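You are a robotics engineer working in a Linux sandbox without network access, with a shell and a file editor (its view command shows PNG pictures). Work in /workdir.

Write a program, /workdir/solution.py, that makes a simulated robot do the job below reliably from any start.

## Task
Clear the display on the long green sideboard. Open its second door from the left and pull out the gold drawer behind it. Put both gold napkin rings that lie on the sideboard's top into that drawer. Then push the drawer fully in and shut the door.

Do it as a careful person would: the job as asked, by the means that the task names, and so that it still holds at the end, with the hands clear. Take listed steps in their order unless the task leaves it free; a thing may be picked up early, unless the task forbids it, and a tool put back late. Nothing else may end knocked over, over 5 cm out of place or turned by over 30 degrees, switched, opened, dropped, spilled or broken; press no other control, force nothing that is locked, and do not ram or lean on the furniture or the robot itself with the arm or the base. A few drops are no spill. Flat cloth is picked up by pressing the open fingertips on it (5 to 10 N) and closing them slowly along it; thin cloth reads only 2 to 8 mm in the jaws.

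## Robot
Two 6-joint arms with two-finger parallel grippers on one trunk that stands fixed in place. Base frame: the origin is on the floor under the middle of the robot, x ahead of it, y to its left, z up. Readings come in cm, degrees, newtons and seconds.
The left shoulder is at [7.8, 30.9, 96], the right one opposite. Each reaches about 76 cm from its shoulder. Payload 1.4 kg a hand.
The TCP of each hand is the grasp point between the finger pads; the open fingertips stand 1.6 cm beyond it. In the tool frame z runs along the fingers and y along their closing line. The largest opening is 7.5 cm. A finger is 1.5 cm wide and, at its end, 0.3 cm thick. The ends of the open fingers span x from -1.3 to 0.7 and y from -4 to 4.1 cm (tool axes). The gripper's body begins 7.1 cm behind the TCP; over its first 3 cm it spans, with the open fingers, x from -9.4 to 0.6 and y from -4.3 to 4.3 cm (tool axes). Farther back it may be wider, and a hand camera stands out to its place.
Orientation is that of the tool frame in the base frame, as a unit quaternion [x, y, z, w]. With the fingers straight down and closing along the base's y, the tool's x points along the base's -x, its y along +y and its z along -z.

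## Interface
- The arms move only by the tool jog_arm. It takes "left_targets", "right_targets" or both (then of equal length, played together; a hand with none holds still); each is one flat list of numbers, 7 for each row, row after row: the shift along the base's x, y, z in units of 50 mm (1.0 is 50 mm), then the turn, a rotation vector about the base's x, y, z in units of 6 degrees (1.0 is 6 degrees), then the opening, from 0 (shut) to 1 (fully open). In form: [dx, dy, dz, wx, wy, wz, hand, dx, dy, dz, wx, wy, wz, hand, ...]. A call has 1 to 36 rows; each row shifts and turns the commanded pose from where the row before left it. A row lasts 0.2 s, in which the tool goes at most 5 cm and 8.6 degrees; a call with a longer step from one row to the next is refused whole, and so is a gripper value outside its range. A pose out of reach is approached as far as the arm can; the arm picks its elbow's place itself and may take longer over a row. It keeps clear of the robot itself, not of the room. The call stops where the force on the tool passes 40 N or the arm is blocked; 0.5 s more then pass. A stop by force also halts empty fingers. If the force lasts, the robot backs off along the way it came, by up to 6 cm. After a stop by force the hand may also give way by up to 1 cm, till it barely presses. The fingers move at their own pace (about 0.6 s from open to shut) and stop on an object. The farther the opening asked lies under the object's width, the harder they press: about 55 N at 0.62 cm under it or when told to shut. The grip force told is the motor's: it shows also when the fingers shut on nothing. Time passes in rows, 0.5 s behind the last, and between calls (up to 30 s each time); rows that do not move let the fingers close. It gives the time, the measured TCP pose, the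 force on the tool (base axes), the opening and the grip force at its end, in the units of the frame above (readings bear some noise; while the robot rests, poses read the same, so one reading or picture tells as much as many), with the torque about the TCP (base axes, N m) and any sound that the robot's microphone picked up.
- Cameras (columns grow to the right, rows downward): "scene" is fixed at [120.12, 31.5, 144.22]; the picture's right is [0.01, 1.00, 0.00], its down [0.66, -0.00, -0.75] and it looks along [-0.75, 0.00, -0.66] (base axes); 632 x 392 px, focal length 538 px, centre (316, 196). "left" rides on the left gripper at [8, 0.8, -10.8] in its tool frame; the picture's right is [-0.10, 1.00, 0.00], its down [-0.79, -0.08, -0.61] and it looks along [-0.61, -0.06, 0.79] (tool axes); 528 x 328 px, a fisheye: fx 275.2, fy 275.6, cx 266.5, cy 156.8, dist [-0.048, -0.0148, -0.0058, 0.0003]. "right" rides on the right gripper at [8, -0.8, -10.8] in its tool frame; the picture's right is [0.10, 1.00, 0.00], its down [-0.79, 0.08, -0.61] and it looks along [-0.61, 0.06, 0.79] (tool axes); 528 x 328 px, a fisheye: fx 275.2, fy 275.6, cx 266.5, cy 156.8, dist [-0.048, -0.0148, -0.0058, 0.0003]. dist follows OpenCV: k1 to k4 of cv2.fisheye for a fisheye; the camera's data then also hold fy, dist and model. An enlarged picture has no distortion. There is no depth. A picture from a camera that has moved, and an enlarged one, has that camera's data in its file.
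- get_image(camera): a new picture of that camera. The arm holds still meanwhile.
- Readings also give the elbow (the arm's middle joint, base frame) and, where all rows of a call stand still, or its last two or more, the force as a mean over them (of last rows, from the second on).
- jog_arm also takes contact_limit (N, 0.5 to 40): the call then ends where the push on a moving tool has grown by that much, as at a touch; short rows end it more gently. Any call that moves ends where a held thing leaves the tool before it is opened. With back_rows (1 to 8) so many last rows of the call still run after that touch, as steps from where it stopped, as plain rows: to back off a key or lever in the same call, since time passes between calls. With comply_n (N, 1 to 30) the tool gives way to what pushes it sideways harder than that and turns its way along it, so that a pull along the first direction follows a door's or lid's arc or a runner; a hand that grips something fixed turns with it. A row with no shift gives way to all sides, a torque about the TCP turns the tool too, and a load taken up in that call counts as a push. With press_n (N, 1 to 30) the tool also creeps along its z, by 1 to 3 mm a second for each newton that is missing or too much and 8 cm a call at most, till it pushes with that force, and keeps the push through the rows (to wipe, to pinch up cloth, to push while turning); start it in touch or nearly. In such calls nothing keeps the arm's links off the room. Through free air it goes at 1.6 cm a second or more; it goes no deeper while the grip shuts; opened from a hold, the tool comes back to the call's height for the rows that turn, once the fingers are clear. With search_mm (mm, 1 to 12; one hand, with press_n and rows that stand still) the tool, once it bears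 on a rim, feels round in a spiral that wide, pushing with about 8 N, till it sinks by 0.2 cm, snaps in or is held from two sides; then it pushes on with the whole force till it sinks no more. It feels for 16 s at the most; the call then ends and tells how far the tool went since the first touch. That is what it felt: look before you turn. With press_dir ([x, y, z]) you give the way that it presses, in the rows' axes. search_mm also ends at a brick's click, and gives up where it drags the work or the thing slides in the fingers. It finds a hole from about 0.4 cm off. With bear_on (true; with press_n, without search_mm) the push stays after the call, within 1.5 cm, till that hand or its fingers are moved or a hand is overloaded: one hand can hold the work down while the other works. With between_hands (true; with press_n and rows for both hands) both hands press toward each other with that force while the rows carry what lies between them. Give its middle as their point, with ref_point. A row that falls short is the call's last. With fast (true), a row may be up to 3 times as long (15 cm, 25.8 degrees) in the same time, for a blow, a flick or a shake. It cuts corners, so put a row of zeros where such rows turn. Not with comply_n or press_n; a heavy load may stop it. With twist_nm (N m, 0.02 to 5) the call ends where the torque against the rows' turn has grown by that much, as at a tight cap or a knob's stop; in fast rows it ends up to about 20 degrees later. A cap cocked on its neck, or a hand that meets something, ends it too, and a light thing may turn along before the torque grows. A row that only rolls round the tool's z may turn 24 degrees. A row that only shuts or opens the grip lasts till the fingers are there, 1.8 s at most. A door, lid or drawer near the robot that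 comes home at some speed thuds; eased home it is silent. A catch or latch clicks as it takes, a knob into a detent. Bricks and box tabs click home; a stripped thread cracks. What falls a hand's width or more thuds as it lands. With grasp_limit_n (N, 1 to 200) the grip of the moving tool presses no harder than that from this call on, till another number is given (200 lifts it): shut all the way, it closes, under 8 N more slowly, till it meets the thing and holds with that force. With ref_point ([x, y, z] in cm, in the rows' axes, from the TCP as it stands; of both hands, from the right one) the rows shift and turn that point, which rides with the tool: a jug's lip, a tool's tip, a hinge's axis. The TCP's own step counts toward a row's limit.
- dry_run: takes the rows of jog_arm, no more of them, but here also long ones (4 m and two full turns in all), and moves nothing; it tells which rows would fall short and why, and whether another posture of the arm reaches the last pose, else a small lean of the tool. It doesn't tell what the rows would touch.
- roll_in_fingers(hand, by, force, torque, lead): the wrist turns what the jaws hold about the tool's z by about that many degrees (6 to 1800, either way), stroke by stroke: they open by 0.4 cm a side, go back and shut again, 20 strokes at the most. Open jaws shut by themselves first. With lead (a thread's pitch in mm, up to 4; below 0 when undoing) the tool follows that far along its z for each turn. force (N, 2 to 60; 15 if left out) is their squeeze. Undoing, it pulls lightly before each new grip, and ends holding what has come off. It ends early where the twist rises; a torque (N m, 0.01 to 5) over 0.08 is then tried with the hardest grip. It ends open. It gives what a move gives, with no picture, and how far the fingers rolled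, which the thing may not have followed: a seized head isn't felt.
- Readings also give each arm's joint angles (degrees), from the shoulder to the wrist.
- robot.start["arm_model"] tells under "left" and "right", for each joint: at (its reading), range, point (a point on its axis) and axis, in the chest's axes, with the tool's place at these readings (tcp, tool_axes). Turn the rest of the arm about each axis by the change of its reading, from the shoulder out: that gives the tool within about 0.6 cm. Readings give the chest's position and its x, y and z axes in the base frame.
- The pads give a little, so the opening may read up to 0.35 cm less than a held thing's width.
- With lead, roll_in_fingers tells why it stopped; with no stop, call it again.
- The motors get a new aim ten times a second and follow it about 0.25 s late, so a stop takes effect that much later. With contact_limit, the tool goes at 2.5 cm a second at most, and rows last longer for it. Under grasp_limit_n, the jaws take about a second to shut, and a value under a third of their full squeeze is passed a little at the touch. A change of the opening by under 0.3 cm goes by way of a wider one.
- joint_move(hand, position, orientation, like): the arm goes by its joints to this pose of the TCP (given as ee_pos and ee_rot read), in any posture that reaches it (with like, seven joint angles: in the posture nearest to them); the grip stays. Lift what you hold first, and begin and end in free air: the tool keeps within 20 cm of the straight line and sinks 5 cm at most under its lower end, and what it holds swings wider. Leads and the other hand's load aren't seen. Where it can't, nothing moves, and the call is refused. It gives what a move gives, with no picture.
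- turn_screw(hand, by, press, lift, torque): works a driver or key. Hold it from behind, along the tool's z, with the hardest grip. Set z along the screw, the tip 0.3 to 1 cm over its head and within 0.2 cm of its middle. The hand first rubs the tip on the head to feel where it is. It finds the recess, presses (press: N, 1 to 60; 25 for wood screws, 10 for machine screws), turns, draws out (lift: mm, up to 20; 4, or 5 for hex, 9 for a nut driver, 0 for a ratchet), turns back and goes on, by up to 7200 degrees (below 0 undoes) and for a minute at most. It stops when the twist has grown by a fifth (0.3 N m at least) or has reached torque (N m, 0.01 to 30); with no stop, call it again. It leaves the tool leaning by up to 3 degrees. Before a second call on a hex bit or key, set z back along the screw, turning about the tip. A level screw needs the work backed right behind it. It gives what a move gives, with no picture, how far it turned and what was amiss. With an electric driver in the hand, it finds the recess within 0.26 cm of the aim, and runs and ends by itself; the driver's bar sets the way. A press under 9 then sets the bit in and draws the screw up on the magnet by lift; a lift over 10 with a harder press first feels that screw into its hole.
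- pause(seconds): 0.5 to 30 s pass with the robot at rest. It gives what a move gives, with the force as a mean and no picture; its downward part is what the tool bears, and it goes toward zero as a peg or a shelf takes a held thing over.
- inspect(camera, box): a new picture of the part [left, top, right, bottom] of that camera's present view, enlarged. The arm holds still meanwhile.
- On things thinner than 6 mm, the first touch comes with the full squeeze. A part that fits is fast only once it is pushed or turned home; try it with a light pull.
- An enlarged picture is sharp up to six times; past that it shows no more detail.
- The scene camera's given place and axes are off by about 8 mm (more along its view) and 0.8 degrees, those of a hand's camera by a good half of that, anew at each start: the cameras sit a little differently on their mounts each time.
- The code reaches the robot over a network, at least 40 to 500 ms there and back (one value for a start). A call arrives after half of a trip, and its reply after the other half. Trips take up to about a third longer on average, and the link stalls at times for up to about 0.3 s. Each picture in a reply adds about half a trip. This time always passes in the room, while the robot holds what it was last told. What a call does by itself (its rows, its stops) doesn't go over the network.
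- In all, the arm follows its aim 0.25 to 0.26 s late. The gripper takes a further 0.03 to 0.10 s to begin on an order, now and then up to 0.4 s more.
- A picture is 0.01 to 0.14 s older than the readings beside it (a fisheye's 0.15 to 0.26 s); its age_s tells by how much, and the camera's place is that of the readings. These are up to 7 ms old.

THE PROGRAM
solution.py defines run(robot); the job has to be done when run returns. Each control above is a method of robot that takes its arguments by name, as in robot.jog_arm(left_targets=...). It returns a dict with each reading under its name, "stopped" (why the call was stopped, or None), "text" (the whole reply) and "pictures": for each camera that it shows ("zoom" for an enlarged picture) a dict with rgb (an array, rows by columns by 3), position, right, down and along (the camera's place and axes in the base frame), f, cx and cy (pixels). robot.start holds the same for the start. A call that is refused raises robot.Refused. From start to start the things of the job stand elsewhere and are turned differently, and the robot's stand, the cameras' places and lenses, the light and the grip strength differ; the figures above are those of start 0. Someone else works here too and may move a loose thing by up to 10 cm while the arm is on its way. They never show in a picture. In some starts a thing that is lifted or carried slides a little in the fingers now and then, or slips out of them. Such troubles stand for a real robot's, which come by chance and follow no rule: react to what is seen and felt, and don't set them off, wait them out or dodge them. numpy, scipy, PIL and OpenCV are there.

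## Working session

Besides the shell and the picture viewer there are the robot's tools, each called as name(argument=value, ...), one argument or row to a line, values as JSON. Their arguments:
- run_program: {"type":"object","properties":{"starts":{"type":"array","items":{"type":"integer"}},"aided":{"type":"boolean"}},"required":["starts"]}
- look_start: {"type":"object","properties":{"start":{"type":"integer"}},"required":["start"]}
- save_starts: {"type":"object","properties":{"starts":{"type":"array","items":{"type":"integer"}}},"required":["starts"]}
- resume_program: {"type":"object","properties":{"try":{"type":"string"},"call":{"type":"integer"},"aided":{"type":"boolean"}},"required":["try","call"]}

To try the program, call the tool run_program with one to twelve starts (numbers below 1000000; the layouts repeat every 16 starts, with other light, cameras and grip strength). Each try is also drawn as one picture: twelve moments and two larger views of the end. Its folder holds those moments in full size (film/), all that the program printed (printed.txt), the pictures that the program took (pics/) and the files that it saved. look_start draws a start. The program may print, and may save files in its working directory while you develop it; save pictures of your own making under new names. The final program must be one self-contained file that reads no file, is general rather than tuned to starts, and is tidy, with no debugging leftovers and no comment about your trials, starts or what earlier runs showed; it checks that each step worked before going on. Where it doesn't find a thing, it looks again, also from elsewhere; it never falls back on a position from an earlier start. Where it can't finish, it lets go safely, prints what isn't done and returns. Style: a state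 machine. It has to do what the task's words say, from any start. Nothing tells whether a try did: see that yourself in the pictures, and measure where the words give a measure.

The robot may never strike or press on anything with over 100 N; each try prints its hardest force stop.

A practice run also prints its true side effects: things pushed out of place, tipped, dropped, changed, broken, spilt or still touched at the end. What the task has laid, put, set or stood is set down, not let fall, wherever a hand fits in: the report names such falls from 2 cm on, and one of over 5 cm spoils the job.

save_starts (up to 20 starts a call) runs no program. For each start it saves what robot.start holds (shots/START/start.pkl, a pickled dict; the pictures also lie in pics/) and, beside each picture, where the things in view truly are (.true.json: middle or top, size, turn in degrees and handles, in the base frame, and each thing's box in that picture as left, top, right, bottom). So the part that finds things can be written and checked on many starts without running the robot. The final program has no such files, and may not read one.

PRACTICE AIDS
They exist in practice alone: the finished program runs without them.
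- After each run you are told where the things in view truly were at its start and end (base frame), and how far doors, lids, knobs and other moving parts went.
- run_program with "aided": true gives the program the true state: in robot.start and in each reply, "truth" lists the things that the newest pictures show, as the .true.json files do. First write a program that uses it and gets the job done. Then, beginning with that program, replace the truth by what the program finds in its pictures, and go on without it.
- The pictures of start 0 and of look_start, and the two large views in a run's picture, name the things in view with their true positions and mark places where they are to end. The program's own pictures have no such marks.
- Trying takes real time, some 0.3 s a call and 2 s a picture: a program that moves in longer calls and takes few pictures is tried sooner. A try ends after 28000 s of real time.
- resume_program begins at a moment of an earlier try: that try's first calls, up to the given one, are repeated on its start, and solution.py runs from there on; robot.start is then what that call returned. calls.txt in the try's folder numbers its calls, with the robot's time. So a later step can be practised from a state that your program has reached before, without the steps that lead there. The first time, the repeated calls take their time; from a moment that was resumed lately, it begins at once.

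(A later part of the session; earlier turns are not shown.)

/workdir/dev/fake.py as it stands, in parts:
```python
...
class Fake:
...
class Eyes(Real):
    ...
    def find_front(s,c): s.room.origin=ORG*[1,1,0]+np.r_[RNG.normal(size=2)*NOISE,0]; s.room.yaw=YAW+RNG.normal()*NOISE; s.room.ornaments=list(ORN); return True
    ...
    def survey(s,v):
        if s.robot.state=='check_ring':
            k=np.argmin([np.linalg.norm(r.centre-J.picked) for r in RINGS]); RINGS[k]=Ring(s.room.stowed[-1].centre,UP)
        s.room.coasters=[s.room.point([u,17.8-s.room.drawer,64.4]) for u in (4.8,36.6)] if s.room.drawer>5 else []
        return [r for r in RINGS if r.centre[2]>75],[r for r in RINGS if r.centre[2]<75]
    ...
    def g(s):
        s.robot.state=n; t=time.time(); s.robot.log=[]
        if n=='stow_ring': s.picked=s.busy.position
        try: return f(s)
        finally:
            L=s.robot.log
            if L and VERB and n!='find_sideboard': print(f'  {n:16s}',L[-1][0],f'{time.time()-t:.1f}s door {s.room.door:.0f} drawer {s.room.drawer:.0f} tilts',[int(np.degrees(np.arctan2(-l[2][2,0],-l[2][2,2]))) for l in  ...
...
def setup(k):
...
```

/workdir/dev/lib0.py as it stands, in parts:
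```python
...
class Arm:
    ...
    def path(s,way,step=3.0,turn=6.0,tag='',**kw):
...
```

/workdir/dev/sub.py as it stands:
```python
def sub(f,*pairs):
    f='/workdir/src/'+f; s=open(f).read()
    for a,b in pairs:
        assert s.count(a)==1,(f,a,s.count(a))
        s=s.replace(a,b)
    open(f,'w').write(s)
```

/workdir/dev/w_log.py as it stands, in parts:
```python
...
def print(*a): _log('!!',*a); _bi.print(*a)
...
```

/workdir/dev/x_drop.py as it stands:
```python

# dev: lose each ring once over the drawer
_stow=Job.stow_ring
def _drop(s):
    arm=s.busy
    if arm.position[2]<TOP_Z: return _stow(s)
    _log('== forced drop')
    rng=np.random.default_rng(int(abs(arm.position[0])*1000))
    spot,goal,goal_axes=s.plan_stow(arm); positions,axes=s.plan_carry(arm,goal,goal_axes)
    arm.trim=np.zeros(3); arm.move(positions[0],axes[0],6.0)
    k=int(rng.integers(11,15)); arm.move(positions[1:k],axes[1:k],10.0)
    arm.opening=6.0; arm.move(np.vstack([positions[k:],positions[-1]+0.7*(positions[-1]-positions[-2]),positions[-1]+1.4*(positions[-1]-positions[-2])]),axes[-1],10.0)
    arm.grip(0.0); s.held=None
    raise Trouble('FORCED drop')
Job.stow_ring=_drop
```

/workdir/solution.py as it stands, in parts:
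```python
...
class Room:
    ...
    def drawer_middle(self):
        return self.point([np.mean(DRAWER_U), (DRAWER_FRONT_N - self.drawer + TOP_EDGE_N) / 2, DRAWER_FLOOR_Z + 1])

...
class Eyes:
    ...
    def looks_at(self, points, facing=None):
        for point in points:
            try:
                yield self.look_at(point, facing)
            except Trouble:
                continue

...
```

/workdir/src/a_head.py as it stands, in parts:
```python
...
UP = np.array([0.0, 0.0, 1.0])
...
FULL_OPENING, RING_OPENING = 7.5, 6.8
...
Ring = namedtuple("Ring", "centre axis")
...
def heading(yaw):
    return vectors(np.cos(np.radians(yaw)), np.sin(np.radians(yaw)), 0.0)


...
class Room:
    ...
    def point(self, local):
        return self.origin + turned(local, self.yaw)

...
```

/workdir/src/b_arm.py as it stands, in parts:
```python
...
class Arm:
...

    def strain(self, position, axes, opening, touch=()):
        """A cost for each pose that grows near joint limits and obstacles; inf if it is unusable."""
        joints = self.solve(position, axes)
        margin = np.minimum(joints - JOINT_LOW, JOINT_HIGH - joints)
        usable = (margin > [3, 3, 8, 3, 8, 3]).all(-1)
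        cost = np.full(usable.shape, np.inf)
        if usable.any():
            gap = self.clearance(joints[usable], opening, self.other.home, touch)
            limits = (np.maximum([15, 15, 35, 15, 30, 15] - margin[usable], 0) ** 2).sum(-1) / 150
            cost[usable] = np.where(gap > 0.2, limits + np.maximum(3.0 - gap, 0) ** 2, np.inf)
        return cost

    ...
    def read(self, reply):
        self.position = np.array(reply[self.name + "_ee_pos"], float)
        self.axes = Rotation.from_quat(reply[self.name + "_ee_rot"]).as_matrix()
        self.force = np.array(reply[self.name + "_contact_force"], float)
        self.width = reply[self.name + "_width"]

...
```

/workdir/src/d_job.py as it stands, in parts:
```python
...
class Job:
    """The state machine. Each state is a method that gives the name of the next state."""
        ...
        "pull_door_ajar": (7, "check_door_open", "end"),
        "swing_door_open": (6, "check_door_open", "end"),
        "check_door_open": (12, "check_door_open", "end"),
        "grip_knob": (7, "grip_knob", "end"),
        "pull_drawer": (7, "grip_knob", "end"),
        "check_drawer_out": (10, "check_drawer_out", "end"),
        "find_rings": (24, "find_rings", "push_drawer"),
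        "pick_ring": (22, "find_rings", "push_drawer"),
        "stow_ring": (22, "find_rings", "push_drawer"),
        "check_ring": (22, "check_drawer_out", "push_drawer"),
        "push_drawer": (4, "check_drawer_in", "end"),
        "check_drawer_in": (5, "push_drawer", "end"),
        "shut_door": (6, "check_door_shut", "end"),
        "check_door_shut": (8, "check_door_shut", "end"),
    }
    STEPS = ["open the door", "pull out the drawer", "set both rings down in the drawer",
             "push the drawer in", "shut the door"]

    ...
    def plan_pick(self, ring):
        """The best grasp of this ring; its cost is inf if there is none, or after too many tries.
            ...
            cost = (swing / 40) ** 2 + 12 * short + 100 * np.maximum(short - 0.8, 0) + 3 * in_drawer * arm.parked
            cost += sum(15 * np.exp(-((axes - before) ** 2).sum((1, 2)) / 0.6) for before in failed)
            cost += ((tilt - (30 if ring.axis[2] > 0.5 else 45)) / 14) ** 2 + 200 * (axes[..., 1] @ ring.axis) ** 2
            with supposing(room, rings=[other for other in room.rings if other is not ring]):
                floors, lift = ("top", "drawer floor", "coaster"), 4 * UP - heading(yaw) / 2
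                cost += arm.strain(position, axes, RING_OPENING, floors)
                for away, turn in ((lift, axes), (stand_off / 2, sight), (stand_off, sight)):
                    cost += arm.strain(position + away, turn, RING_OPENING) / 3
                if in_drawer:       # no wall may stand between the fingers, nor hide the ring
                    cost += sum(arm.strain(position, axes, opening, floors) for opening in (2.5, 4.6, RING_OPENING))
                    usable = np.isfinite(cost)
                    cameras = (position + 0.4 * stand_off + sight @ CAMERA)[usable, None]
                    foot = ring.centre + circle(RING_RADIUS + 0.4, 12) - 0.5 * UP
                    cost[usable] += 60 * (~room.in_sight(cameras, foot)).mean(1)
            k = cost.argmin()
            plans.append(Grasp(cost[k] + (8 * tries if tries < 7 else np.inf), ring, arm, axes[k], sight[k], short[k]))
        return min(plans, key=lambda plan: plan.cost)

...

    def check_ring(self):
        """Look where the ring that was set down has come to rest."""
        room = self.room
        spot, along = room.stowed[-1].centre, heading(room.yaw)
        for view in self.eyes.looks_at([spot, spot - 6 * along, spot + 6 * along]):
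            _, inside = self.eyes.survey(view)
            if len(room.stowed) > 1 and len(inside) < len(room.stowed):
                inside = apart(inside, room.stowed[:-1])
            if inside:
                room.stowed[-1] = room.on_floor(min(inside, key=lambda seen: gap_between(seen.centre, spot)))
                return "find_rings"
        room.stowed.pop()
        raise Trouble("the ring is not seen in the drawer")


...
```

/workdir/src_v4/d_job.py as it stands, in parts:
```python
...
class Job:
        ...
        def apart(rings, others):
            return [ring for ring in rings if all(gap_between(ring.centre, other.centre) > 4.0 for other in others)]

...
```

```bash
cd /workdir && ls -d runs/048_* && for s in 35 43; do d=$(ls -d runs/048_*$s* | head -1); echo "#### $d"; awk '/forced drop/{c++} c>=1' $d/log.txt | sed -E 's/  +/ /g; s/\[ /[/g; s/ \]/]/g' | grep -vE "^ end" | cut -c1-210 | sed -n '1,110p'; done
```

```text
runs/048_start32
runs/048_start33
runs/048_start34
runs/048_start35
runs/048_start41
runs/048_start42
runs/048_start43
runs/048_start45
#### runs/048_start35
== forced drop
 #79 139s l n=4 [7.2 8. 80.2] lag [-0.5 -0.4 -1.] F [1. 1. -4.] w 4.62 t29 e92 
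 #80 141s l n=8 [16.4 -4.7 81.3] lag [-0.2 0.1 0.1] F [-7. -0. -1.] w 4.59 t30 e79 
 #81 142s l n=3 [19.2 -8.5 81.6] lag [-0. -0. 0.4] F [-7. -1. 0.] w 6.01 t31 e72 ['heard: thud']
 #82 144s l n=3 [19.2 -8.5 81.5] lag [-0. 0. 0.3] F [-5. -0. 0.] w 0.0 t31 e72 
!! stow_ring: FORCED drop
== find_rings #82
 -- survey #84 [[], []] orn [([1., 28.])] co [([5., -6.]), ([36., -7.])] TRUE [([17.5, 13.6, 77.2]), ([13.3, -5. , 65.2])]
== pick_ring #84
 #85 149s l n=8 [15.4 10.3 84.] lag [0.1 -0.3 -0.7] F [4. 1. -2.] w 6.8 t41 e72 
 -- ring #87 [16.8 13.6 76.1] [0. 0. 1.] orn [([1., 28.])] TRUE [([17.5, 13.6, 77.2]), ([13.3, -5. , 65.2])]
 #88 152s l n=5 [16. 11.6 80.7] lag [0.3 -0.1 0.7] F [3. 1. 2.] w 6.8 t43 e72 
 #89 153s l n=1 [15.8 11.6 80.] lag [0.4 -0.1 0.7] F [1. 0. 3.] w 6.8 t43 e74 
 -- ring #91 [17. 13.7 76.1] [0. 0. 1.] orn [([1., 28.])] TRUE [([17.5, 13.6, 77.2]), ([13.3, -5. , 65.2])]
 #92 156s l n=8 [16.3 13.2 76.7] lag [-0.2 -0.2 0.4] F [-5. -3. 2.] w 6.8 t42 e69 
 #93 157s l n=1 [16.9 13.5 77.] lag [0.1 -0.1 0.4] F [-5. -2. 2.] w 6.8 t43 e68 
 #94 158s l n=3 [17. 13.4 77.] lag [0.1 -0.1 0.4] F [-5. -2. 2.] w 4.36 t42 e67 
== forced drop
 #95 160s l n=4 [16.3 13.1 79.5] lag [-0.6 -0.4 -1.5] F [-1. -1. -3.] w 4.36 t41 e66 
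 #96 163s l n=8 [18.7 -1.6 79.9] lag [-0.5 -0.1 -1.1] F [-1. -0. -2.] w 4.36 t40 e83 
 #97 164s l n=5 [20.3 -7.4 80.5] lag [-0.2 -0. -0.5] F [-6. 0. -0.] w 6.04 t42 e84 ['heard: thud']
 #98 166s l n=3 [20.4 -7.4 80.6] lag [-0.2 -0. -0.4] F [-1. 0. -1.] w 0.0 t42 e84 
!! stow_ring: FORCED drop
 #99 171s l n=14 [-20.8 2.2 96.9] lag [0.2 0.1 -0.1] F [2. 0. 1.] w 0.0 t2 e102 
== find_rings #99
 -- survey #101 [[], [(([13.5, -4.9, 65.2]), 'flat'), (([19.2, -1.1, 65.2]), 'flat')]] orn [([1., 28.])] co [([5., -6.]), ([37., -6.])] TRUE [([18.9, -1.4, 65.2]), ([13.3, -5. , 65.2])]
== pick_ring #101
 #102 177s l n=12 [10.8 -5.4 76.2] lag [-0.2 -0.4 0.3] F [-5. -1. 2.] w 6.8 t21 e87 
 -- ring #104 [11.8 -4.7 64.6] [0. 0. 1.] orn [([1., 28.])] TRUE [([18.9, -1.4, 65.2]), ([13.3, -5. , 65.2])]
== pick_ring #104
 #105 182s l n=4 [10. -5.1 76.] lag [0.3 -0.3 0.1] F [5. 1. -1.] w 6.8 t19 e86 
 -- ring #107 [11.8 -4.8 64.7] [0. 0. 1.] orn [([1., 28.])] TRUE [([18.9, -1.4, 65.2]), ([13.3, -5. , 65.2])]
 #108 185s l n=5 [10.4 -5. 70.3] lag [-0.2 -0.2 0.3] F [-3. -1. 2.] w 6.8 t18 e84 
 -- ring #110 [12.3 -4.7 64.6] [0. 0. 1.] orn [([1., 28.])] TRUE [([18.9, -1.4, 65.2]), ([13.3, -5. , 65.2])]
 #111 189s l n=10 [11.8 -4.9 65.9] lag [-0.1 -0.2 0.3] F [-4. -0. 2.] w 6.8 t18 e78 
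 #112 190s l n=3 [11.9 -4.8 65.9] lag [-0. -0.1 0.3] F [-3. -1. 3.] w 4.39 t18 e79 
== stow_ring #112
 #113 192s l n=4 [11.6 -4.9 69.2] lag [-0.3 -0.1 -0.7] F [4. 2. -3.] w 4.39 t18 e80 
 #114 194s l n=7 [15.5 -8.7 68.6] lag [-0.4 -0. 0.1] F [-5. -0. 2.] w 4.39 t18 e67 
 #115 196s l n=6 [15.7 -8.8 66.1] lag [-0.2 -0.1 0.4] F [-5. 0. 4.] w 4.39 t18 e65 
 #116 198s l n=3 [15.9 -8.7 66.] lag [0. -0. 0.3] F [-3. -1. 2.] w 5.97 t18 e64 
 #117 200s l n=8 [15.3 -8.7 76.5] lag [-0.5 -0. -1.] F [-5. 0. -2.] w 5.97 t17 e65 
== check_ring #117
 #118 201s l n=2 [12.7 -10.6 80.6] lag [-0.4 0.1 -0.9] F [1. 1. -2.] w 7.49 t9 e61 
 -- survey #120 [[], [(([17.2, -1.9, 64.9]), 'flat'), (([15.5, -8.7, 65.2]), 'flat')]] orn [([1., 28.])] co [([5., -6.]), ([37., -6.])] TRUE [([18.9, -1.4, 65.2]), ([17.2, -8.4, 65.2])]
== find_rings #120
 -- survey #122 [[], [(([17.2, -1.9, 64.8]), 'flat'), (([15.5, -8.7, 65.2]), 'flat')]] orn [([1., 28.])] co [([5., -6.]), ([37., -6.])] TRUE [([18.9, -1.4, 65.2]), ([17.2, -8.4, 65.2])]
== pick_ring #122
 #123 208s l n=7 [14.7 -5.8 74.6] lag [0.4 -0. 0.5] F [-0. 1. 4.] w 6.77 t48 e95 
 -- ring #125 [18. -1.4 63.9] [0. 0. 1.] orn [([1., 28.])] TRUE [([18.9, -1.4, 65.2]), ([17.2, -8.4, 65.2])]
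== pick_ring #125
 #126 212s l n=4 [15.3 -5.7 74.4] lag [0.2 -0.4 0.3] F [-1. -0. 3.] w 6.77 t48 e93 
 -- ring #128 [17.9 -1.2 64.1] [0. 0. 1.] orn [([1., 28.])] TRUE [([18.9, -1.4, 65.2]), ([17.2, -8.4, 65.2])]
 #129 215s l n=6 [16.5 -3.8 69.2] lag [0. -0.6 0.6] F [-7. -0. 8.] w 6.77 t48 e88 
 #130 216s l n=1 [16.8 -3.9 68.9] lag [0.3 -1.3 0.9] F [-10. -3. 12.] w 6.77 t47 e87 
 #131 217s l n=1 [16.9 -3.8 68.8] lag [0.8 -1.9 1.1] F [-1. -5. 8.] w 6.77 t46 e87 
 #132 218s l n=1 [17.1 -3.5 68.6] lag [1.3 -2.2 1.1] F [-1. -5. 11.] w 6.77 t46 e87 
 -- ring #134 [18.3 -0.7 64.] [0. 0. 1.] orn [([1., 28.])] TRUE [([18.9, -1.2, 65.2]), ([17.3, -8.2, 65.2])]
 #135 221s l n=10 [17.4 -4.5 67.3] lag [0. 0. 0.] F [0. 0. 2.] w 6.77 t40 e84 ['stopped in row 8 (left hand): the force on the tool changed ']
 #136 223s l n=5 [16.7 -4.4 67.9] lag [0. 0. 0.] F [2. 1. -1.] w 6.77 t41 e83 ['stopped in row 5 (left hand): the force on the tool changed ']
 #137 225s l n=8 [17.2 -4.1 68.2] lag [0. 0. 0.] F [-0. 0. 1.] w 6.77 t43 e83 ['stopped in row 7 (left hand): the force on the tool changed ']
!! pick_ring: the fingers did not get around the ring
 #138 227s l n=6 [15.3 -4.2 74.4] lag [0.4 0.3 -0.4] F [4. 1. -2.] w 6.77 t44 e92 
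== find_rings #138
 -- survey #140 [[], [(([18. , -0.6, 64.1]), 'flat')]] orn [([1., 28.])] co [([5., -6.]), ([37., -6.])] TRUE [([18.9, -0.6, 65.2]), ([17.3, -7.6, 65.2])]
== pick_ring #140
 #141 233s l n=14 [-20.6 2.5 97.1] lag [0.5 0.3 0.2] F [2. -1. -1.] w 6.77 t4 e102 
 #142 238s r n=21 [19.8 -5.4 74.5] lag [0.2 -0.5 0.2] F [-1. -4. 2.] w 6.8 t45 e84 
 -- ring #144 [18.7 -0.7 65.5] [0. 0. 1.] orn [([1., 28.])] TRUE [([18.9, -0.6, 65.2]), ([17.3, -7.6, 65.2])]
 #145 241s r n=4 [19.8 -3.2 70.3] lag [0.2 -0.3 0.3] F [-2. -5. 3.] w 6.8 t45 e76 
 #146 242s r n=1 [19.6 -2.8 70.1] lag [0.1 -0.2 0.3] F [-0. -5. 3.] w 6.8 t45 e75 
 -- ring #148 [18.8 -0.8 65.5] [0. 0. 1.] orn [([1., 28.])] TRUE [([18.9, -0.6, 65.2]), ([17.3, -7.6, 65.2])]
 #149 246s r n=9 [20. -0.8 68.2] lag [1.2 0. 2.1] F [-1. -11. 14.] w 6.8 t44 e67 
 #150 247s r n=2 [20.2 -0. 68.2] lag [2.4 1.1 3.8] F [-1. -9. 18.] w 6.8 t44 e66 
 #151 248s r n=2 [20.2 0.2 68.6] lag [0. 0. 0.] F [4. 1. 19.] w 6.8 t46 e69 
!! pick_ring: the right arm was stopped (fell short)
 #152 250s l n=6 [-23.4 -1.4 101.9] lag [0.2 0.2 -0.1] F [-1. 3. 0.] w 6.77 t5 e98 
 #153 251s r n=6 [16.1 -7.6 67.6] lag [0. 0. 0.] F [2. 4. -5.] w 6.8 t44 e92 
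 #154 258s r n=22 [28.5 -59.2 98.1] lag [-0.1 0.6 1.2] F [2. 2. -0.] w 6.8 t3 e101 
 #155 262s l n=11 [-21.1 2.1 97.1] lag [-0. -0.1 0.2] F [-1. -4. -2.] w 6.77 t3 e102 
== find_rings #155
 -- survey #157 [[], [(([19.2, -0.3, 65.2]), 'flat'), (([17.5, -7.3, 65.2]), 'flat')]] orn [([1., 28.])] co [([37., -5.]), ([5., -5.])] TRUE [([19. , -0.4, 65.2]), ([17.3, -7.4, 65.2])]
== pick_ring #157
 #158 268s l n=14 [18. -4.6 74.9] lag [0. 0.2 0.5] F [-9. 1. 3.] w 6.77 t46 e64 
 -- ring #160 [18.1 -0.3 64.7] [0. 0. 1.] orn [([1., 28.])] TRUE [([19. , -0.4, 65.2]), ([17.3, -7.4, 65.2])]
 #161 271s l n=5 [18.1 -2.4 70.2] lag [0.6 0.1 0.9] F [1. -1. 1.] w 6.77 t47 e65 
 #162 272s l n=1 [17.6 -2.5 69.4] lag [0.7 0.1 1.] F [-2. 0. 3.] w 6.77 t46 e66 
 -- ring #164 [18.3 -0.3 64.5] [0. 0. 1.] orn [([1., 28.])] TRUE [([19. , -0.4, 65.2]), ([17.3, -7.4, 65.2])]
 #165 276s l n=9 [18. -3.3 67.5] lag [0. 0. 0.] F [-3. 1. 2.] w 6.77 t40 e62 ['stopped in row 9 (left hand): the force on the tool changed ']
 #166 277s l n=3 [17.8 -3.2 67.8] lag [-0.2 -0.6 0.8] F [-3. 1. 8.] w 6.77 t42 e62 
 #167 279s l n=7 [18.1 -3.1 67.6] lag [-0.2 -1.8 2.] F [-12. -3. 15.] w 6.77 t41 e60 
 #168 282s l n=9 [18.4 -2.4 67.] lag [0.2 -2.8 3.1] F [-11. -5. 20.] w 6.77 t39 e58 
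 #169 284s l n=7 [18.6 -1. 66.7] lag [0.6 -3.1 3.8] F [-11. -5. 26.] w 6.77 t38 e57 
 #170 285s l n=2 [18.7 -0.9 66.8] lag [0. 0. 0.] F [-4. -5. 24.] w 6.77 t38 e58 
 #171 286s l n=5 [17.5 -1.4 67.] lag [0. 0. 0.] F [-2. 1. 2.] w 6.77 t37 e57 ['stopped in row 5 (left hand): the force on the tool passed its limit at 41 N (the readings are from after the stop); the commanded 
!! pick_ring: the fingers did not get around the ring
 #172 288s l n=6 [17.2 -4.8 72.1] lag [0.8 0.7 -0.5] F [7. 0. -4.] w 6.77 t40 e63 
 #173 293s l n=16 [-20. 3.1 97.1] lag [1.1 0.9 0.2] F [3. 3. 2.] w 6.77 t6 e101 
== find_rings #173
 -- survey #175 [[], [(([19.1, 2.4, 65.2]), 'flat'), (([17.5, -4.6, 65.2]), 'flat')]] orn [([1., 28.])] co [([5., -3.]), ([37., -3.])] TRUE [([19. , 2.2, 65.2]), ([17.3, -4.8, 65.2])]
!! a ring has fallen into the drawer and cannot be picked up again
== push_drawer #175
 #176 300s r n=20 [30.8 -25. 70.9] lag [0.1 0.8 1.4] F [2. -0. 3.] w 0.0 t66 e130 
 #177 302s r n=5 [30.4 -22.2 67.8] lag [-0.2 0.6 1.3] F [1. 0. 2.] w 0.0 t66 e122 
 #178 303s r n=2 [30.6 -22.6 66.5] lag [-0.3 0.6 1.2] F [-1. -0. 5.] w 0.0 t66 e121 
 #179 310s r n=34 [31.1 0.4 66.3] lag [0.3 -0. 1.] F [-3. -10. 8.] w 0.0 t65 e68 
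 #180 317s r n=28 [31.3 4.2 65.8] lag [0.4 -0. 0.6] F [-2. -8. 5.] w 0.0 t74 e55 
 #181 319s r n=8 [31.4 4.9 65.8] lag [0. 0. 0.] F [1. 1. -0.] w 0.0 t74 e53 ['heard: thud', 'stopped in row 8 (right hand): the force on the tool changed']
 #182 321s r n=14 [31.5 4.9 65.6] lag [0. 0. 0.] F [1. 2. 0.] w 0.0 t74 e52 ['stopped in row 9 (right hand): the force on the tool changed']
 #183 323s r n=20 [31.5 4.8 65.6] lag [0. 0. 0.] F [1. 1. 0.] w 0.0 t74 e52 ['stopped in row 8 (right hand): the force on the tool changed']
#### runs/048_start43
== forced drop
 #76 135s l n=4 [13. 13. 80.5] lag [-0.1 -0.4 -1.2] F [2. 3. -3.] w 4.61 t29 e54 
 #77 138s l n=10 [16.9 -4. 81.1] lag [-0.4 -0. -0.5] F [4. 4. -2.] w 4.61 t29 e91 
 #78 139s l n=3 [18.8 -8.9 81.4] lag [-0. -0. -0.3] F [4. 3. -2.] w 6.01 t30 e96 ['heard: thud']
 #79 141s l n=3 [18.8 -8.9 81.3] lag [-0.1 -0.1 -0.4] F [2. 3. -1.] w 0.0 t30 e96 
!! stow_ring: FORCED drop
== find_rings #79
 -- survey #81 [[(([30.9, 11.3, 75.]), 'flat')], []] orn [([6., 23.])] co [([4., -6.])] TRUE [([31.2, 12. , 77.2]), ([17.5, -3.8, 65.2])]
== pick_ring #81
 #82 145s l n=7 [28.8 6.6 84.6] lag [0.1 -0.3 0.5] F [1. -0. 1.] w 6.77 t48 e55 
 -- ring #84 [30.8 12.1 75.8] [0. 0. 1.] orn [([6., 23.])] TRUE [([31.2, 12. , 77.2]), ([17.5, -3.8, 65.2])]
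 #85 148s l n=5 [29.6 9.6 79.8] lag [-0.1 -0.3 0.4] F [-6. -5. 2.] w 6.77 t48 e44 
 #86 149s l n=1 [29.8 10. 79.5] lag [-0. -0.2 0.6] F [-9. -9. 2.] w 6.77 t48 e43 
 -- ring #88 [31. 12.4 76.] [0. 0. 1.] orn [([6., 23.])] TRUE [([31.2, 12. , 77.2]), ([17.5, -3.8, 65.2])]
 #89 153s l n=7 [31.2 12.2 77.3] lag [0.3 -0.2 0.8] F [-11. -10. 3.] w 6.77 t49 e27 
 #90 154s l n=1 [30.9 12.1 76.8] lag [0.4 -0.1 0.8] F [6. 3. -0.] w 6.77 t49 e29 
 #91 156s l n=3 [30.8 12.1 76.6] lag [0.3 -0.1 0.5] F [-3. -3. 2.] w 4.61 t48 e29 
== forced drop
 #92 158s l n=4 [30.1 11.2 79.6] lag [0. -0.3 -1.] F [12. 10. -4.] w 4.61 t48 e36 
 #93 160s l n=8 [25.4 -1.9 79.7] lag [-0.5 -0. -0.9] F [5. 4. -1.] w 4.57 t46 e89 
 #94 162s l n=4 [23.4 -7.2 80.2] lag [-0.2 0. -0.4] F [4. 4. -2.] w 5.98 t48 e104 ['heard: thud']
 #95 163s l n=3 [23.5 -7.2 80.3] lag [-0.1 0. -0.3] F [2. 2. -2.] w 0.0 t48 e104 
!! stow_ring: FORCED drop
 #96 166s l n=11 [-6.3 -17.8 96.7] lag [0. -0.2 -0.2] F [2. -1. -3.] w 0.0 t2 e103 
== find_rings #96
 -- survey #98 [[], [(([17.9, -4.4, 65.2]), 'flat'), (([26.5, -2.4, 65.2]), 'flat')]] orn [([6., 23.])] co [([5., -6.]), ([37., -6.])] TRUE [([25.9, -1.8, 65.2]), ([17.5, -3.8, 65.2])]
== pick_ring #98
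 #99 171s l n=10 [14. -6.2 75.2] lag [-0. 0.3 0.6] F [-1. 1. 4.] w 6.8 t43 e118 
 -- ring #101 [18.3 -3.6 62.9] [0. 0. 1.] orn [([6., 23.])] TRUE [([25.9, -1.8, 65.2]), ([17.5, -3.8, 65.2])]
== pick_ring #101
 #102 176s l n=5 [22.8 -5.9 74.4] lag [-0.2 -0.1 0.3] F [-5. -2. 2.] w 6.8 t48 e103 
 -- ring #104 [25.5 -2. 63.7] [0. 0. 1.] orn [([6., 23.])] TRUE [([25.9, -1.8, 65.2]), ([17.5, -3.8, 65.2])]
== pick_ring #104
 #105 181s l n=4 [14.6 -6.8 74.1] lag [-0.2 -0.2 -0.2] F [-0. 0. -4.] w 6.8 t44 e120 
 -- ring #107 [16.8 -4.2 63.9] [0. 0. 1.] orn [([6., 23.])] TRUE [([25.9, -1.8, 65.2]), ([17.5, -3.8, 65.2])]
== pick_ring #107
 #108 184s l n=2 [12.8 -6.5 74.4] lag [-0.1 -0. -0.2] F [1. -1. -3.] w 6.8 t42 e120 
 -- ring #110 [17.1 -4.2 63.8] [0. 0. 1.] orn [([6., 23.])] TRUE [([25.9, -1.8, 65.2]), ([17.5, -3.8, 65.2])]
 #111 187s l n=6 [14.9 -5.4 68.8] lag [-0.3 -0.1 0.3] F [-2. -1. 3.] w 6.8 t42 e112 
 #112 188s l n=1 [15.1 -5.3 68.6] lag [-0.3 -0. 0.4] F [-4. -2. 4.] w 6.8 t42 e112 
 -- ring #114 [17.2 -4.1 63.9] [0. 0. 1.] orn [([6., 23.])] TRUE [([25.9, -1.8, 65.2]), ([17.5, -3.8, 65.2])]
 #115 192s l n=9 [16.9 -4.2 65.] lag [-0.2 -0. 0.4] F [-2. -2. 4.] w 6.8 t42 e104 
 #116 194s l n=3 [16.9 -4.2 65.] lag [-0.2 0. 0.4] F [-2. -1. 2.] w 4.57 t42 e104 
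== stow_ring #116
 #117 197s l n=4 [16.7 -4.3 68.6] lag [0. 0. 0.] F [-1. -0. 1.] w 0.0 t42 e107 ['stopped in row 4 (left hand): the held thing left the tool; ']
!! stow_ring: the left arm was stopped (stopped in row 4 (left hand): the held thing left the tool; the commanded pose is now the measured one)
 #118 201s l n=12 [-6.2 -17.7 96.6] lag [0.1 -0.2 -0.3] F [2. 1. -2.] w 0.0 t2 e103 
== find_rings #118
 -- survey #120 [[], [(([17.7, -5.4, 65.2]), 'flat'), (([26.5, -2.4, 65.2]), 'flat')]] orn [([6., 23.])] co [([5., -6.]), ([37., -6.])] TRUE [([25.9, -1.8, 65.2]), ([17.2, -4.8, 65.2])]
== pick_ring #120
 #121 208s l n=12 [22.9 -5.8 74.5] lag [-0.1 0. 0.4] F [-2. -1. 0.] w 6.8 t48 e103 
 -- ring #123 [25.4 -2.2 63.8] [0. 0. 1.] orn [([6., 23.])] TRUE [([25.9, -1.8, 65.2]), ([17.2, -4.8, 65.2])]
 #124 211s l n=6 [23.7 -4.3 69.] lag [0. -0.4 0.7] F [-7. -5. 9.] w 6.8 t48 e96 
 #125 212s l n=1 [23.7 -4.2 68.8] lag [0.1 -0.7 1.2] F [-7. -6. 14.] w 6.8 t47 e95 
 #126 213s l n=1 [23.8 -3.9 68.7] lag [0.2 -0.6 1.7] F [-7. -4. 18.] w 6.8 t46 e94 
 #127 214s l n=1 [23.8 -3.8 68.7] lag [0.3 -0.5 2.1] F [-8. -7. 21.] w 6.8 t46 e94 
 -- ring #129 [25.4 -1.1 63.7] [0. 0. 1.] orn [([6., 23.])] TRUE [([25.9, -1.2, 65.2]), ([17.2, -4.3, 65.2])]
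 #130 217s l n=10 [23.2 -2.1 67.8] lag [0. 0. 0.] F [0. 1. 3.] w 6.8 t42 e88 ['stopped in row 7 (left hand): the force on the tool passed its limit at 40 N (the readings are from after the stop); the commanded 
 #131 218s l n=3 [23.3 -1.9 68.6] lag [-0.3 -0. 1.4] F [-4. -2. 20.] w 6.8 t46 e91 
 #132 221s l n=8 [22.9 -1.5 68.3] lag [0. 0. 0.] F [-0. 1. 2.] w 6.8 t44 e89 ['stopped in row 8 (left hand): the force on the tool changed ']
 #133 223s l n=10 [23. -1.5 68.4] lag [0. 0. 0.] F [-1. 1. 0.] w 6.8 t44 e89 ['stopped in row 7 (left hand): the force on the tool changed ']
!! pick_ring: the fingers did not get around the ring
 #134 225s l n=6 [20. -5. 73.] lag [0.3 0.1 -0.3] F [4. 4. -5.] w 6.8 t45 e105 
== find_rings #134
 -- survey #136 [[], [(([25.4, 1.5, 63.6]), 'flat')]] orn [([6., 23.])] co [([5., -6.]), ([37., -6.])] TRUE [([25.9, 2. , 65.2]), ([17.1, -0.9, 65.2])]
== pick_ring #136
 #137 230s l n=4 [14.5 -7.3 74.8] lag [0.5 0.1 -0.1] F [2. 1. 0.] w 6.8 t40 e117 
 -- measure_ring #139 raised 
!! pick_ring: the ring is not seen where it lay
 #140 234s l n=10 [-5.8 -17.5 96.7] lag [0.5 0. -0.2] F [-2. -4. -4.] w 6.8 t3 e102 
== find_rings #140
 -- survey #142 [[], [(([17.6, -1.5, 65.2]), 'flat'), (([26.4, 1.6, 65.2]), 'flat')]] orn [([6., 23.])] co [([5., -6.]), ([37., -2.])] TRUE [([25.9, 2. , 65.2]), ([17.1, -0.9, 65.2])]
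== pick_ring #142
 #143 240s l n=10 [15.3 -5.1 74.7] lag [0.6 0.2 0.6] F [-1. 1. 2.] w 6.8 t49 e119 
 -- ring #145 [16.8 -1.4 63.8] [0. 0. 1.] orn [([6., 23.])] TRUE [([25.9, 2. , 65.2]), ([17.1, -0.9, 65.2])]
 #146 244s l n=6 [15.6 -3.4 68.5] lag [0.3 -0.1 0.3] F [-1. -2. 4.] w 6.8 t49 e112 
 #147 245s l n=1 [15.5 -3.2 68.4] lag [0.5 0.1 0.5] F [0. -1. 4.] w 6.8 t49 e113 
 -- ring #149 [16.9 -0.9 63.7] [0. 0. 1.] orn [([6., 23.])] TRUE [([25.9, 2. , 65.2]), ([17.1, -0.9, 65.2])]
 #150 249s l n=9 [16.9 -1.5 65.] lag [0.6 -0.3 0.6] F [-2. -5. 7.] w 6.8 t49 e104 
 #151 250s l n=1 [17. -1.2 64.8] lag [0.9 -0.2 0.8] F [-2. -5. 8.] w 6.8 t49 e103 
 #152 252s l n=3 [17. -1.2 64.8] lag [0.9 -0.2 0.8] F [-0. -3. 7.] w 0.0 t49 e103 
 #153 254s l n=3 [17. -1.2 64.8] lag [1. -0.2 0.8] F [-1. -4. 8.] w 6.84 t49 e103 
!! pick_ring: the fingers missed the ring
 #154 256s l n=7 [15.8 -2.3 71.3] lag [0.4 0.3 -0.2] F [2. 1. -5.] w 6.84 t50 e113 
 #155 260s l n=12 [-5.8 -17.6 96.8] lag [0.5 -0.1 -0.1] F [4. 2. 1.] w 6.84 t3 e102 
== find_rings #155
 -- survey #157 [[], [(([21.8, 3.4, 65.2]), 'flat'), (([26.6, 3.4, 65.2]), 'flat')]] orn [([6., 23.])] co [([5., -6.]), ([37., -0.])] TRUE [([25.9, 3.7, 65.2]), ([21.3, 3.8, 65.2])]
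!! a ring has fallen into the drawer and cannot be picked up again
== push_drawer #157
 #158 267s l n=18 [30.6 -25.2 69.8] lag [0.8 0.2 0.6] F [1. -0. 3.] w 0.0 t76 e94 
 #159 269s l n=5 [30.3 -22.3 66.7] lag [0.5 0.1 0.5] F [-1. -2. 4.] w 0.0 t76 e91 
 #160 270s l n=1 [30. -22.3 66.3] lag [0.7 0.1 0.6] F [-0. -0. 1.] w 0.0 t76 e91 
 #161 277s l n=34 [30.3 0.3 65.9] lag [1. -0.8 0.2] F [-5. -6. 5.] w 0.0 t76 e76 
 #162 283s l n=29 [30.6 4.1 65.5] lag [1.3 -0.9 -0.2] F [-3. -5. 4.] w 0.0 t85 e65 
 #163 286s l n=8 [30.6 5.1 65.4] lag [1.3 -0.9 -0.3] F [-3. -6. 4.] w 0.0 t85 e63 
 #164 288s l n=6 [30.6 5.8 65.4] lag [1.3 -1. -0.2] F [-1. -5. 2.] w 0.0 t85 e61 
 #165 290s l n=6 [30.6 6.6 65.5] lag [1.3 -1. -0.2] F [-3. -5. 4.] w 0.0 t85 e60 
 #166 291s l n=6 [30.8 6.9 65.3] lag [1.5 -1.5 -0.4] F [-5. -9. 6.] w 0.0 t85 e58 ['heard: thud']
 #167 294s l n=7 [30.3 1.1 64.2] lag [-0. 0.3 -0.9] F [3. 2. -5.] w 0.0 t85 e66 
== check_drawer_in #167
 #168 297s l n=7 [21.4 -0.5 65.8] lag [0.3 0.1 -0.5] F [0. 1. -5.] w 4.46 t81 e82 
 #169 298s l n=4 [21.7 2.7 66.4] lag [0.6 0.3 0.7] F [-2. -1. 2.] w 4.46 t81 e77 
 #170 299s l n=1 [21.4 2.5 65.8] lag [0.8 0.3 0.7] F [1. 0. 1.] w 4.46 t81 e77 
 -- measure_knob #172 [21.18 6.62 65.32] 
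 #173 302s l n=3 [20.6 -0.5 64.8] lag [-0. 0.2 -0.8] F [2. 2. -4.] w 4.46 t81 e82 
== shut_door #173
 #174 309s l n=18 [53.3 -33.3 80.3] lag [0.6 0.4 0.7] F [-10. 0. 0.] w 0.0 t61 e32 
 #175 310s l n=1 [52.7 -33.4 79.2] lag [0.5 0.6 0.2] F [2. 1. 0.] w 0.0 t61 e35 
 #176 313s l n=13 [52.7 -33.6 73.9] lag [0.5 0.4 0.9] F [-10. 1. 3.] w 0.0 t61 e32 
 #177 318s l n=22 [38.7 -38.2 71.2] lag [0.2 0.4 -0.8] F [2. -0. -2.] w 0.0 t25 e44 
```

```bash
cd /workdir && cat dev/t_inpick.py dev/sub.py && cat dev/fake.py | head -70
```

```text
import sys; sys.argv=sys.argv[:1]
exec(open('dev/fake.py').read().split("if __name__")[0])
for k in (0,1,2,3,8,9,10,11,13):
    st=setup(k); J=Job(Fake(st)); J.eyes.find_front('scene'); room=J.room; room.door=88.; room.drawer=24.; t=time.time()
    room.coasters=[room.point([u,17.8-24,64.4]) for u in (4.8,36.6)]
    n=heading(room.yaw+90); uu=heading(room.yaw); o=[]
    for u,d in ((20,3.3),(20,4.5),(20,7),(20,12),(20,17),(12,3.5),(30,3.5),(2,10),(39,10)):
        r=Ring(room.point([u,DRAWER_FRONT_N-24+d,65.25]),UP); room.rings=[r]; g=J.plan_pick(r); a=g.axes
        ti=np.degrees(np.arctan2(-a[2,0],-a[2,2])); h=np.cross(a[:,1],UP); sw=np.degrees(np.arctan2(-h@uu,h@n))
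        cam=J.ring_pose(r,a,0.)+J.ring_stand_off(r,a)/2+a@CAMERA
        o.append('%s%4.0f/%3.0f c%3.0f h%d'%(g.arm.name[0],sw,ti,g.cost,(~room.in_sight(cam,r.centre+circle(2.2,12))).sum()))
    print('%2d'%k,*o,sep='|')
print(time.time()-t)
def sub(f,*pairs):
    f='/workdir/src/'+f; s=open(f).read()
    for a,b in pairs:
        assert s.count(a)==1,(f,a,s.count(a))
        s=s.replace(a,b)
    open(f,'w').write(s)
# kinematic dry run of the planners with a perfect fake robot
import pickle,json,sys,time,numpy as np
src=''.join(open(f).read() for f in ['src/a_head.py','src/b_arm.py','src/c_view.py','src/c_eyes.py','src/d_job.py']); exec(src)
np.set_printoptions(precision=1, suppress=True, linewidth=200)
class Fake:
    Refused=RuntimeError
    def __init__(s,st): s.start=st; s.s={k:v for k,v in st.items()}; s.state=''; s.log=[]
    def jog_arm(s,**kw):
        a='left' if 'left_targets' in kw else 'right'; rows=np.reshape(kw[a+'_targets'],(-1,7)); arm=J.arms[a=='right']
        p=np.array(s.s[a+'_ee_pos']);R=Rotation.from_quat(s.s[a+'_ee_rot']); Q=[]
        for r in rows:
            assert np.linalg.norm(r[:3])<=1 and np.linalg.norm(r[3:6])<=8.6/6
            p=p+5*r[:3];R=Rotation.from_rotvec(np.radians(6*r[3:6]))*R; Q.append(arm.solve(p,R.as_matrix()))
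        Q=np.array(Q); m=np.minimum(Q-JOINT_LOW,JOINT_HIGH-Q).min(0)
        if (m<[1,1,3,1,1,1]).any(): print('     !! margin',s.state,a,m)
        w=rows[-1,6]*7.5
        if w==0: w={'pull_door_ajar':3.4,'pull_drawer':1.7,'grip_knob':1.7,'pick_ring':4.3,'stow_ring':4.3}.get(s.state,0)
        s.s[a+'_ee_pos']=p;s.s[a+'_ee_rot']=R.as_quat();s.s[a+'_width']=w; s.log.append((a,Q[-1],R.as_matrix()))
        return dict(s.s,stopped=None,text='')
Real=Eyes
class Eyes(Real):
    def view(s,c): return None
    def find_front(s,c): s.room.origin=ORG*[1,1,0]+np.r_[RNG.normal(size=2)*NOISE,0]; s.room.yaw=YAW+RNG.normal()*NOISE; s.room.ornaments=list(ORN); return True
    def measure_pulls(s,arm): return np.zeros(3)
    def measure_ring(s,arm,ring,d): return ring
    def door_angle(s,v): return s.room.door
    def measure_knob(s,v,d): return KNOB-[0,s.room.drawer if s.robot.state!='check_drawer_in' else 0,0]
    def survey(s,v):
        if s.robot.state=='check_ring':
            k=np.argmin([np.linalg.norm(r.centre-J.picked) for r in RINGS]); RINGS[k]=Ring(s.room.stowed[-1].centre,UP)
        s.room.coasters=[s.room.point([u,17.8-s.room.drawer,64.4]) for u in (4.8,36.6)] if s.room.drawer>5 else []
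        return [r for r in RINGS if r.centre[2]>75],[r for r in RINGS if r.centre[2]<75]
Job.press_home=staticmethod(lambda arm,position,axes,push: arm.follow(position,axes))
def wrap(n):
    f=getattr(Job,n)
    def g(s):
        s.robot.state=n; t=time.time(); s.robot.log=[]
        if n=='stow_ring': s.picked=s.busy.position
        try: return f(s)
        finally:
            L=s.robot.log
            if L and VERB and n!='find_sideboard': print(f'  {n:16s}',L[-1][0],f'{time.time()-t:.1f}s door {s.room.door:.0f} drawer {s.room.drawer:.0f} tilts',[int(np.degrees(np.arctan2(-l[2][2,0],-l[2][2,2]))) for l in L][-7:],'elbow min %.0f'%min(l[1][2] for l in L))
    setattr(Job,n,g)
for n in Job.STATES: wrap(n)
import os
VERB=int(os.environ.get('V',0)); NOISE=float(os.environ.get('N',0)); RNG=np.random.default_rng(int(os.environ.get('S',0)))
def setup(k):
    global ORG,YAW,RINGS,ORN
    st=pickle.load(open(f'shots/{k}/start.pkl','rb')); T={}
    for c in ['scene','left','right']:
        for t in json.load(open(f'shots/{k}/pics/000_{c}.true.json'))['things']: T[(t['name'],tuple(t['centre']))]=t
    d=[t for t in T.values() if 'second' in t['name']][0]; ORG=np.array(d['handles'][0]); YAW=float(np.round(np.degrees(np.arctan2(*(np.array(d['pivot'])-ORG)[[1,0]]))/45)*45)
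    RINGS=[Ring(np.array(t['centre']),UP) for t in T.values() if 'ring' in t['name']]; ORN=[np.array(t['centre']) for t in T.values() if 'obel' in t['name']]
    if k%16==10: ORN=[ORG*[1,1,0]+turned([-10,23,78.],YAW)]
    return st
if __name__=='__main__':
  for k in map(int,sys.argv[1:]):
    st=setup(k); print('start',k,end=' '); J=Job(Fake(st)); J.run()
```

```bash
cd /workdir && rm -rf src_v7 && cp -r src src_v7 && python3 - <<'E'
import sys; sys.path.insert(0,'dev')
from sub import sub
sub('b_arm.py',
 ('''    def strain(self, position, axes, opening, touch=()):
''','''    def strain(self, position, axes, opening, touch=(), least_gap=0.2):
'''),
 ('np.where(gap > 0.2, limits','np.where(gap > least_gap, limits'))
sub('d_job.py',
 ('''                    cost += sum(arm.strain(position, axes, opening, floors) for opening in (2.5, 4.6, RING_OPENING))
''','''                    cost += sum(arm.strain(position, axes, opening, floors) for opening in (2.5, 4.6))
                    cost += sum(arm.strain(position + share * stand_off, axes, RING_OPENING, floors, LG)
                                for share in (0.0, 0.25, 0.5, 0.75)) / 4
'''))
E
cat > dev/t_inpick2.py <<'E'
import sys; LGS=[float(a) for a in sys.argv[1:]]; sys.argv=sys.argv[:1]
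exec(open('dev/fake.py').read().split("if __name__")[0])
for LG in LGS:
  print('least',LG); tot=np.zeros(9,int)
  for k in (0,1,2,3,9,11,13):
    st=setup(k); J=Job(Fake(st)); J.eyes.find_front('scene'); room=J.room; room.door=88.; room.drawer=24.; t=time.time()
    room.coasters=[room.point([u,17.8-24,64.4]) for u in (4.8,36.6)]
    n=heading(room.yaw+90); uu=heading(room.yaw); o=[]
    for u,nn in ((20,-13.5),(20,-12),(20,-10),(20,-8),(20,-6),(20,-4),(20,-2.5),(20,-1),(20,1)):
        r=Ring(room.point([u,nn,65.25]),UP); room.rings=[r]; g=J.plan_pick(r); a=g.axes
        ti=np.degrees(np.arctan2(-a[2,0],-a[2,2])); h=np.cross(a[:,1],UP); sw=np.degrees(np.arctan2(-h@uu,h@n))
        o.append('%s%4.0f/%3.0f c%3.0f'%(g.arm.name[0],sw,ti,g.cost) if np.isfinite(g.cost) else ' '*14)
    print('%2d'%k,*o,sep='|')
E
python3 dev/t_inpick2.py 0.2 0.8 1.3
```

```text
least 0.2
 0|l  18/ -6 c 48|l  19/ -0 c 17|l -19/ 18 c  2|l -87/ 27 c  0|l -85/ 33 c  0|l -53/ 42 c  5|l -51/ 45 c 16|l -40/ 51 c 26|              
 1|l   4/-12 c 30|l  -4/ -0 c  6|l -12/ 21 c  2|l -60/ 21 c  1|l -69/ 36 c  1|l -57/ 42 c  5|l -46/ 45 c 13|l -35/ 48 c 24|              
 2|l  -4/-12 c 31|l -12/ -0 c  8|r  -5/ 18 c  1|r  -5/ 30 c  0|l -85/ 33 c  0|l -53/ 42 c  6|r  45/ 45 c 15|l-159/-15 c 22|              
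 3|r  -3/ -3 c 33|r  -2/ -0 c  5|r -12/ 21 c  1|r -11/ 30 c  0|l -91/ 30 c  0|l -59/ 42 c  6|l -48/ 45 c 14|l -36/ 48 c 25|              
 9|l   1/-15 c 28|l  -7/ -0 c  9|l -24/ 15 c  4|l -92/ 30 c  0|l -89/ 30 c  0|l -57/ 42 c  6|l -45/ 45 c 14|l-153/-15 c 21|              
11|l  -1/-12 c 28|l -10/ -0 c  6|l -17/ 18 c  2|l -65/ 24 c  1|l -63/ 36 c  0|l -61/ 42 c  6|l -50/ 45 c 14|l -39/ 51 c 26|              
13|l  -2/ -3 c 36|l  -0/ -0 c  9|l -18/ 18 c  2|l -86/ 27 c  0|l -64/ 36 c  0|l -52/ 42 c  6|l -51/ 45 c 15|l -39/ 51 c 26|              
least 0.8
 0|l  -2/  3 c 49|l  19/ -0 c 17|l -19/ 18 c  2|l -87/ 27 c  0|l -85/ 33 c  0|l -53/ 42 c  5|              |              |              
 1|l   4/-12 c 30|l  -4/ -0 c  6|l -12/ 21 c  2|l -60/ 21 c  1|l -69/ 36 c  1|l -57/ 42 c  5|l -46/ 48 c 14|              |              
 2|l  -4/-12 c 31|l -12/ -0 c  8|r  -5/ 18 c  1|r  -5/ 30 c  0|l -85/ 33 c  0|l -53/ 42 c  6|r  45/ 48 c 15|l-159/-15 c 22|              
 3|r  -3/ -3 c 33|r  -2/ -0 c  5|r -12/ 21 c  1|r -11/ 30 c  0|l -91/ 30 c  0|l -59/ 42 c  6|l -48/ 48 c 14|              |              
 9|l   1/-15 c 28|l  -7/ -0 c  9|l -24/ 15 c  4|l -92/ 30 c  0|l -89/ 30 c  0|l -57/ 42 c  6|l -45/ 48 c 15|l-153/-15 c 21|              
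11|l  -1/-12 c 28|l -10/ -0 c  6|l -17/ 18 c  2|l -65/ 24 c  1|l -63/ 36 c  0|l -61/ 42 c  6|l -50/ 48 c 15|l-139/-15 c 27|              
13|l  -2/ -3 c 36|l  -0/ -0 c  9|l -18/ 18 c  2|l -86/ 27 c  0|l -64/ 36 c  0|l -52/ 42 c  6|              |              |              
least 1.3
 0|l  -2/  3 c 49|l  19/ -0 c 17|l -19/ 18 c  2|l -87/ 27 c  0|l -85/ 33 c  0|l -53/ 42 c  5|              |              |              
 1|l   4/-12 c 30|l  -4/ -0 c  6|l -12/ 21 c  2|l -60/ 21 c  1|l -69/ 36 c  1|l -57/ 42 c  5|l-136/-12 c 35|              |              
 2|l  -4/-12 c 31|l -12/ -0 c  8|r  -5/ 18 c  1|r  -5/ 30 c  0|l -85/ 33 c  0|l -53/ 42 c  6|l-161/-15 c 21|l-159/-15 c 22|              
 3|r  -3/ -3 c 33|r  -2/ -0 c  5|r -12/ 21 c  1|r -11/ 30 c  0|l -91/ 30 c  0|r  -1/ 24 c  7|              |              |              
 9|l   1/-15 c 28|l  -7/ -0 c  9|l -24/ 15 c  4|l -92/ 30 c  0|l -89/ 30 c  0|l -57/ 42 c  6|l-145/-15 c 18|l-153/-15 c 21|              
11|l  -1/-12 c 28|l -10/ -0 c  6|l -17/ 18 c  2|l -65/ 24 c  1|l -63/ 36 c  0|l -51/ 42 c  7|l-130/-15 c 20|              |              
13|l  -2/ -3 c 36|l  -0/ -0 c  9|l -18/ 18 c  2|l -86/ 27 c  0|l -64/ 36 c  0|l -52/ 42 c  6|              |              |              
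```

```bash
cd /workdir && python3 - <<'E'
import sys; sys.path.insert(0,'dev')
from sub import sub
sub('d_job.py',
 ('floors, LG)','floors, 1.3)'),
 ('''# no wall may stand between the fingers, nor hide the ring''','''# no wall may stand between the fingers, close by the hand or before the ring'''),
 ('''        "stow_ring": (22, "find_rings", "push_drawer"),
''','''        "stow_ring": (22, "find_lost_ring", "push_drawer"),
        "find_lost_ring": (22, "find_rings", "push_drawer"),
'''),
 ('''    def check_ring(self):
''','''    def find_lost_ring(self):
        """A ring that has left the fingers is looked for in the drawer first, lest another be set down on it."""
        room = self.room
        middle, along = room.drawer_middle(), heading(room.yaw)
        for view in self.eyes.looks_at([middle, middle - 12 * along, middle + 12 * along], room.yaw + 90):
            if apart(self.eyes.survey(view)[1], room.stowed):
                break
        return "find_rings"

    def check_ring(self):
'''))
E
dev/mk.sh final && awk 'length>120{print FILENAME": "FNR}' solution.py; python3 -m pyflakes solution.py 2>&1 | head; time python3 dev/fake.py $(seq 0 15); dev/mk.sh dev dev/x_drop.py
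```

```text
python3.13: No module named pyflakes
start 0 The job is done.
start 1 The job is done.
start 2 The job is done.
start 3 The job is done.
start 4 The job is done.
start 5 The job is done.
start 6 The job is done.
start 7 The job is done.
start 8 The job is done.
start 9 The job is done.
start 10 The job is done.
start 11 The job is done.
start 12 The job is done.
start 13 The job is done.
start 14 The job is done.
start 15 The job is done.
real	4m24.666s
user	3m46.136s
sys	0m37.990s
```

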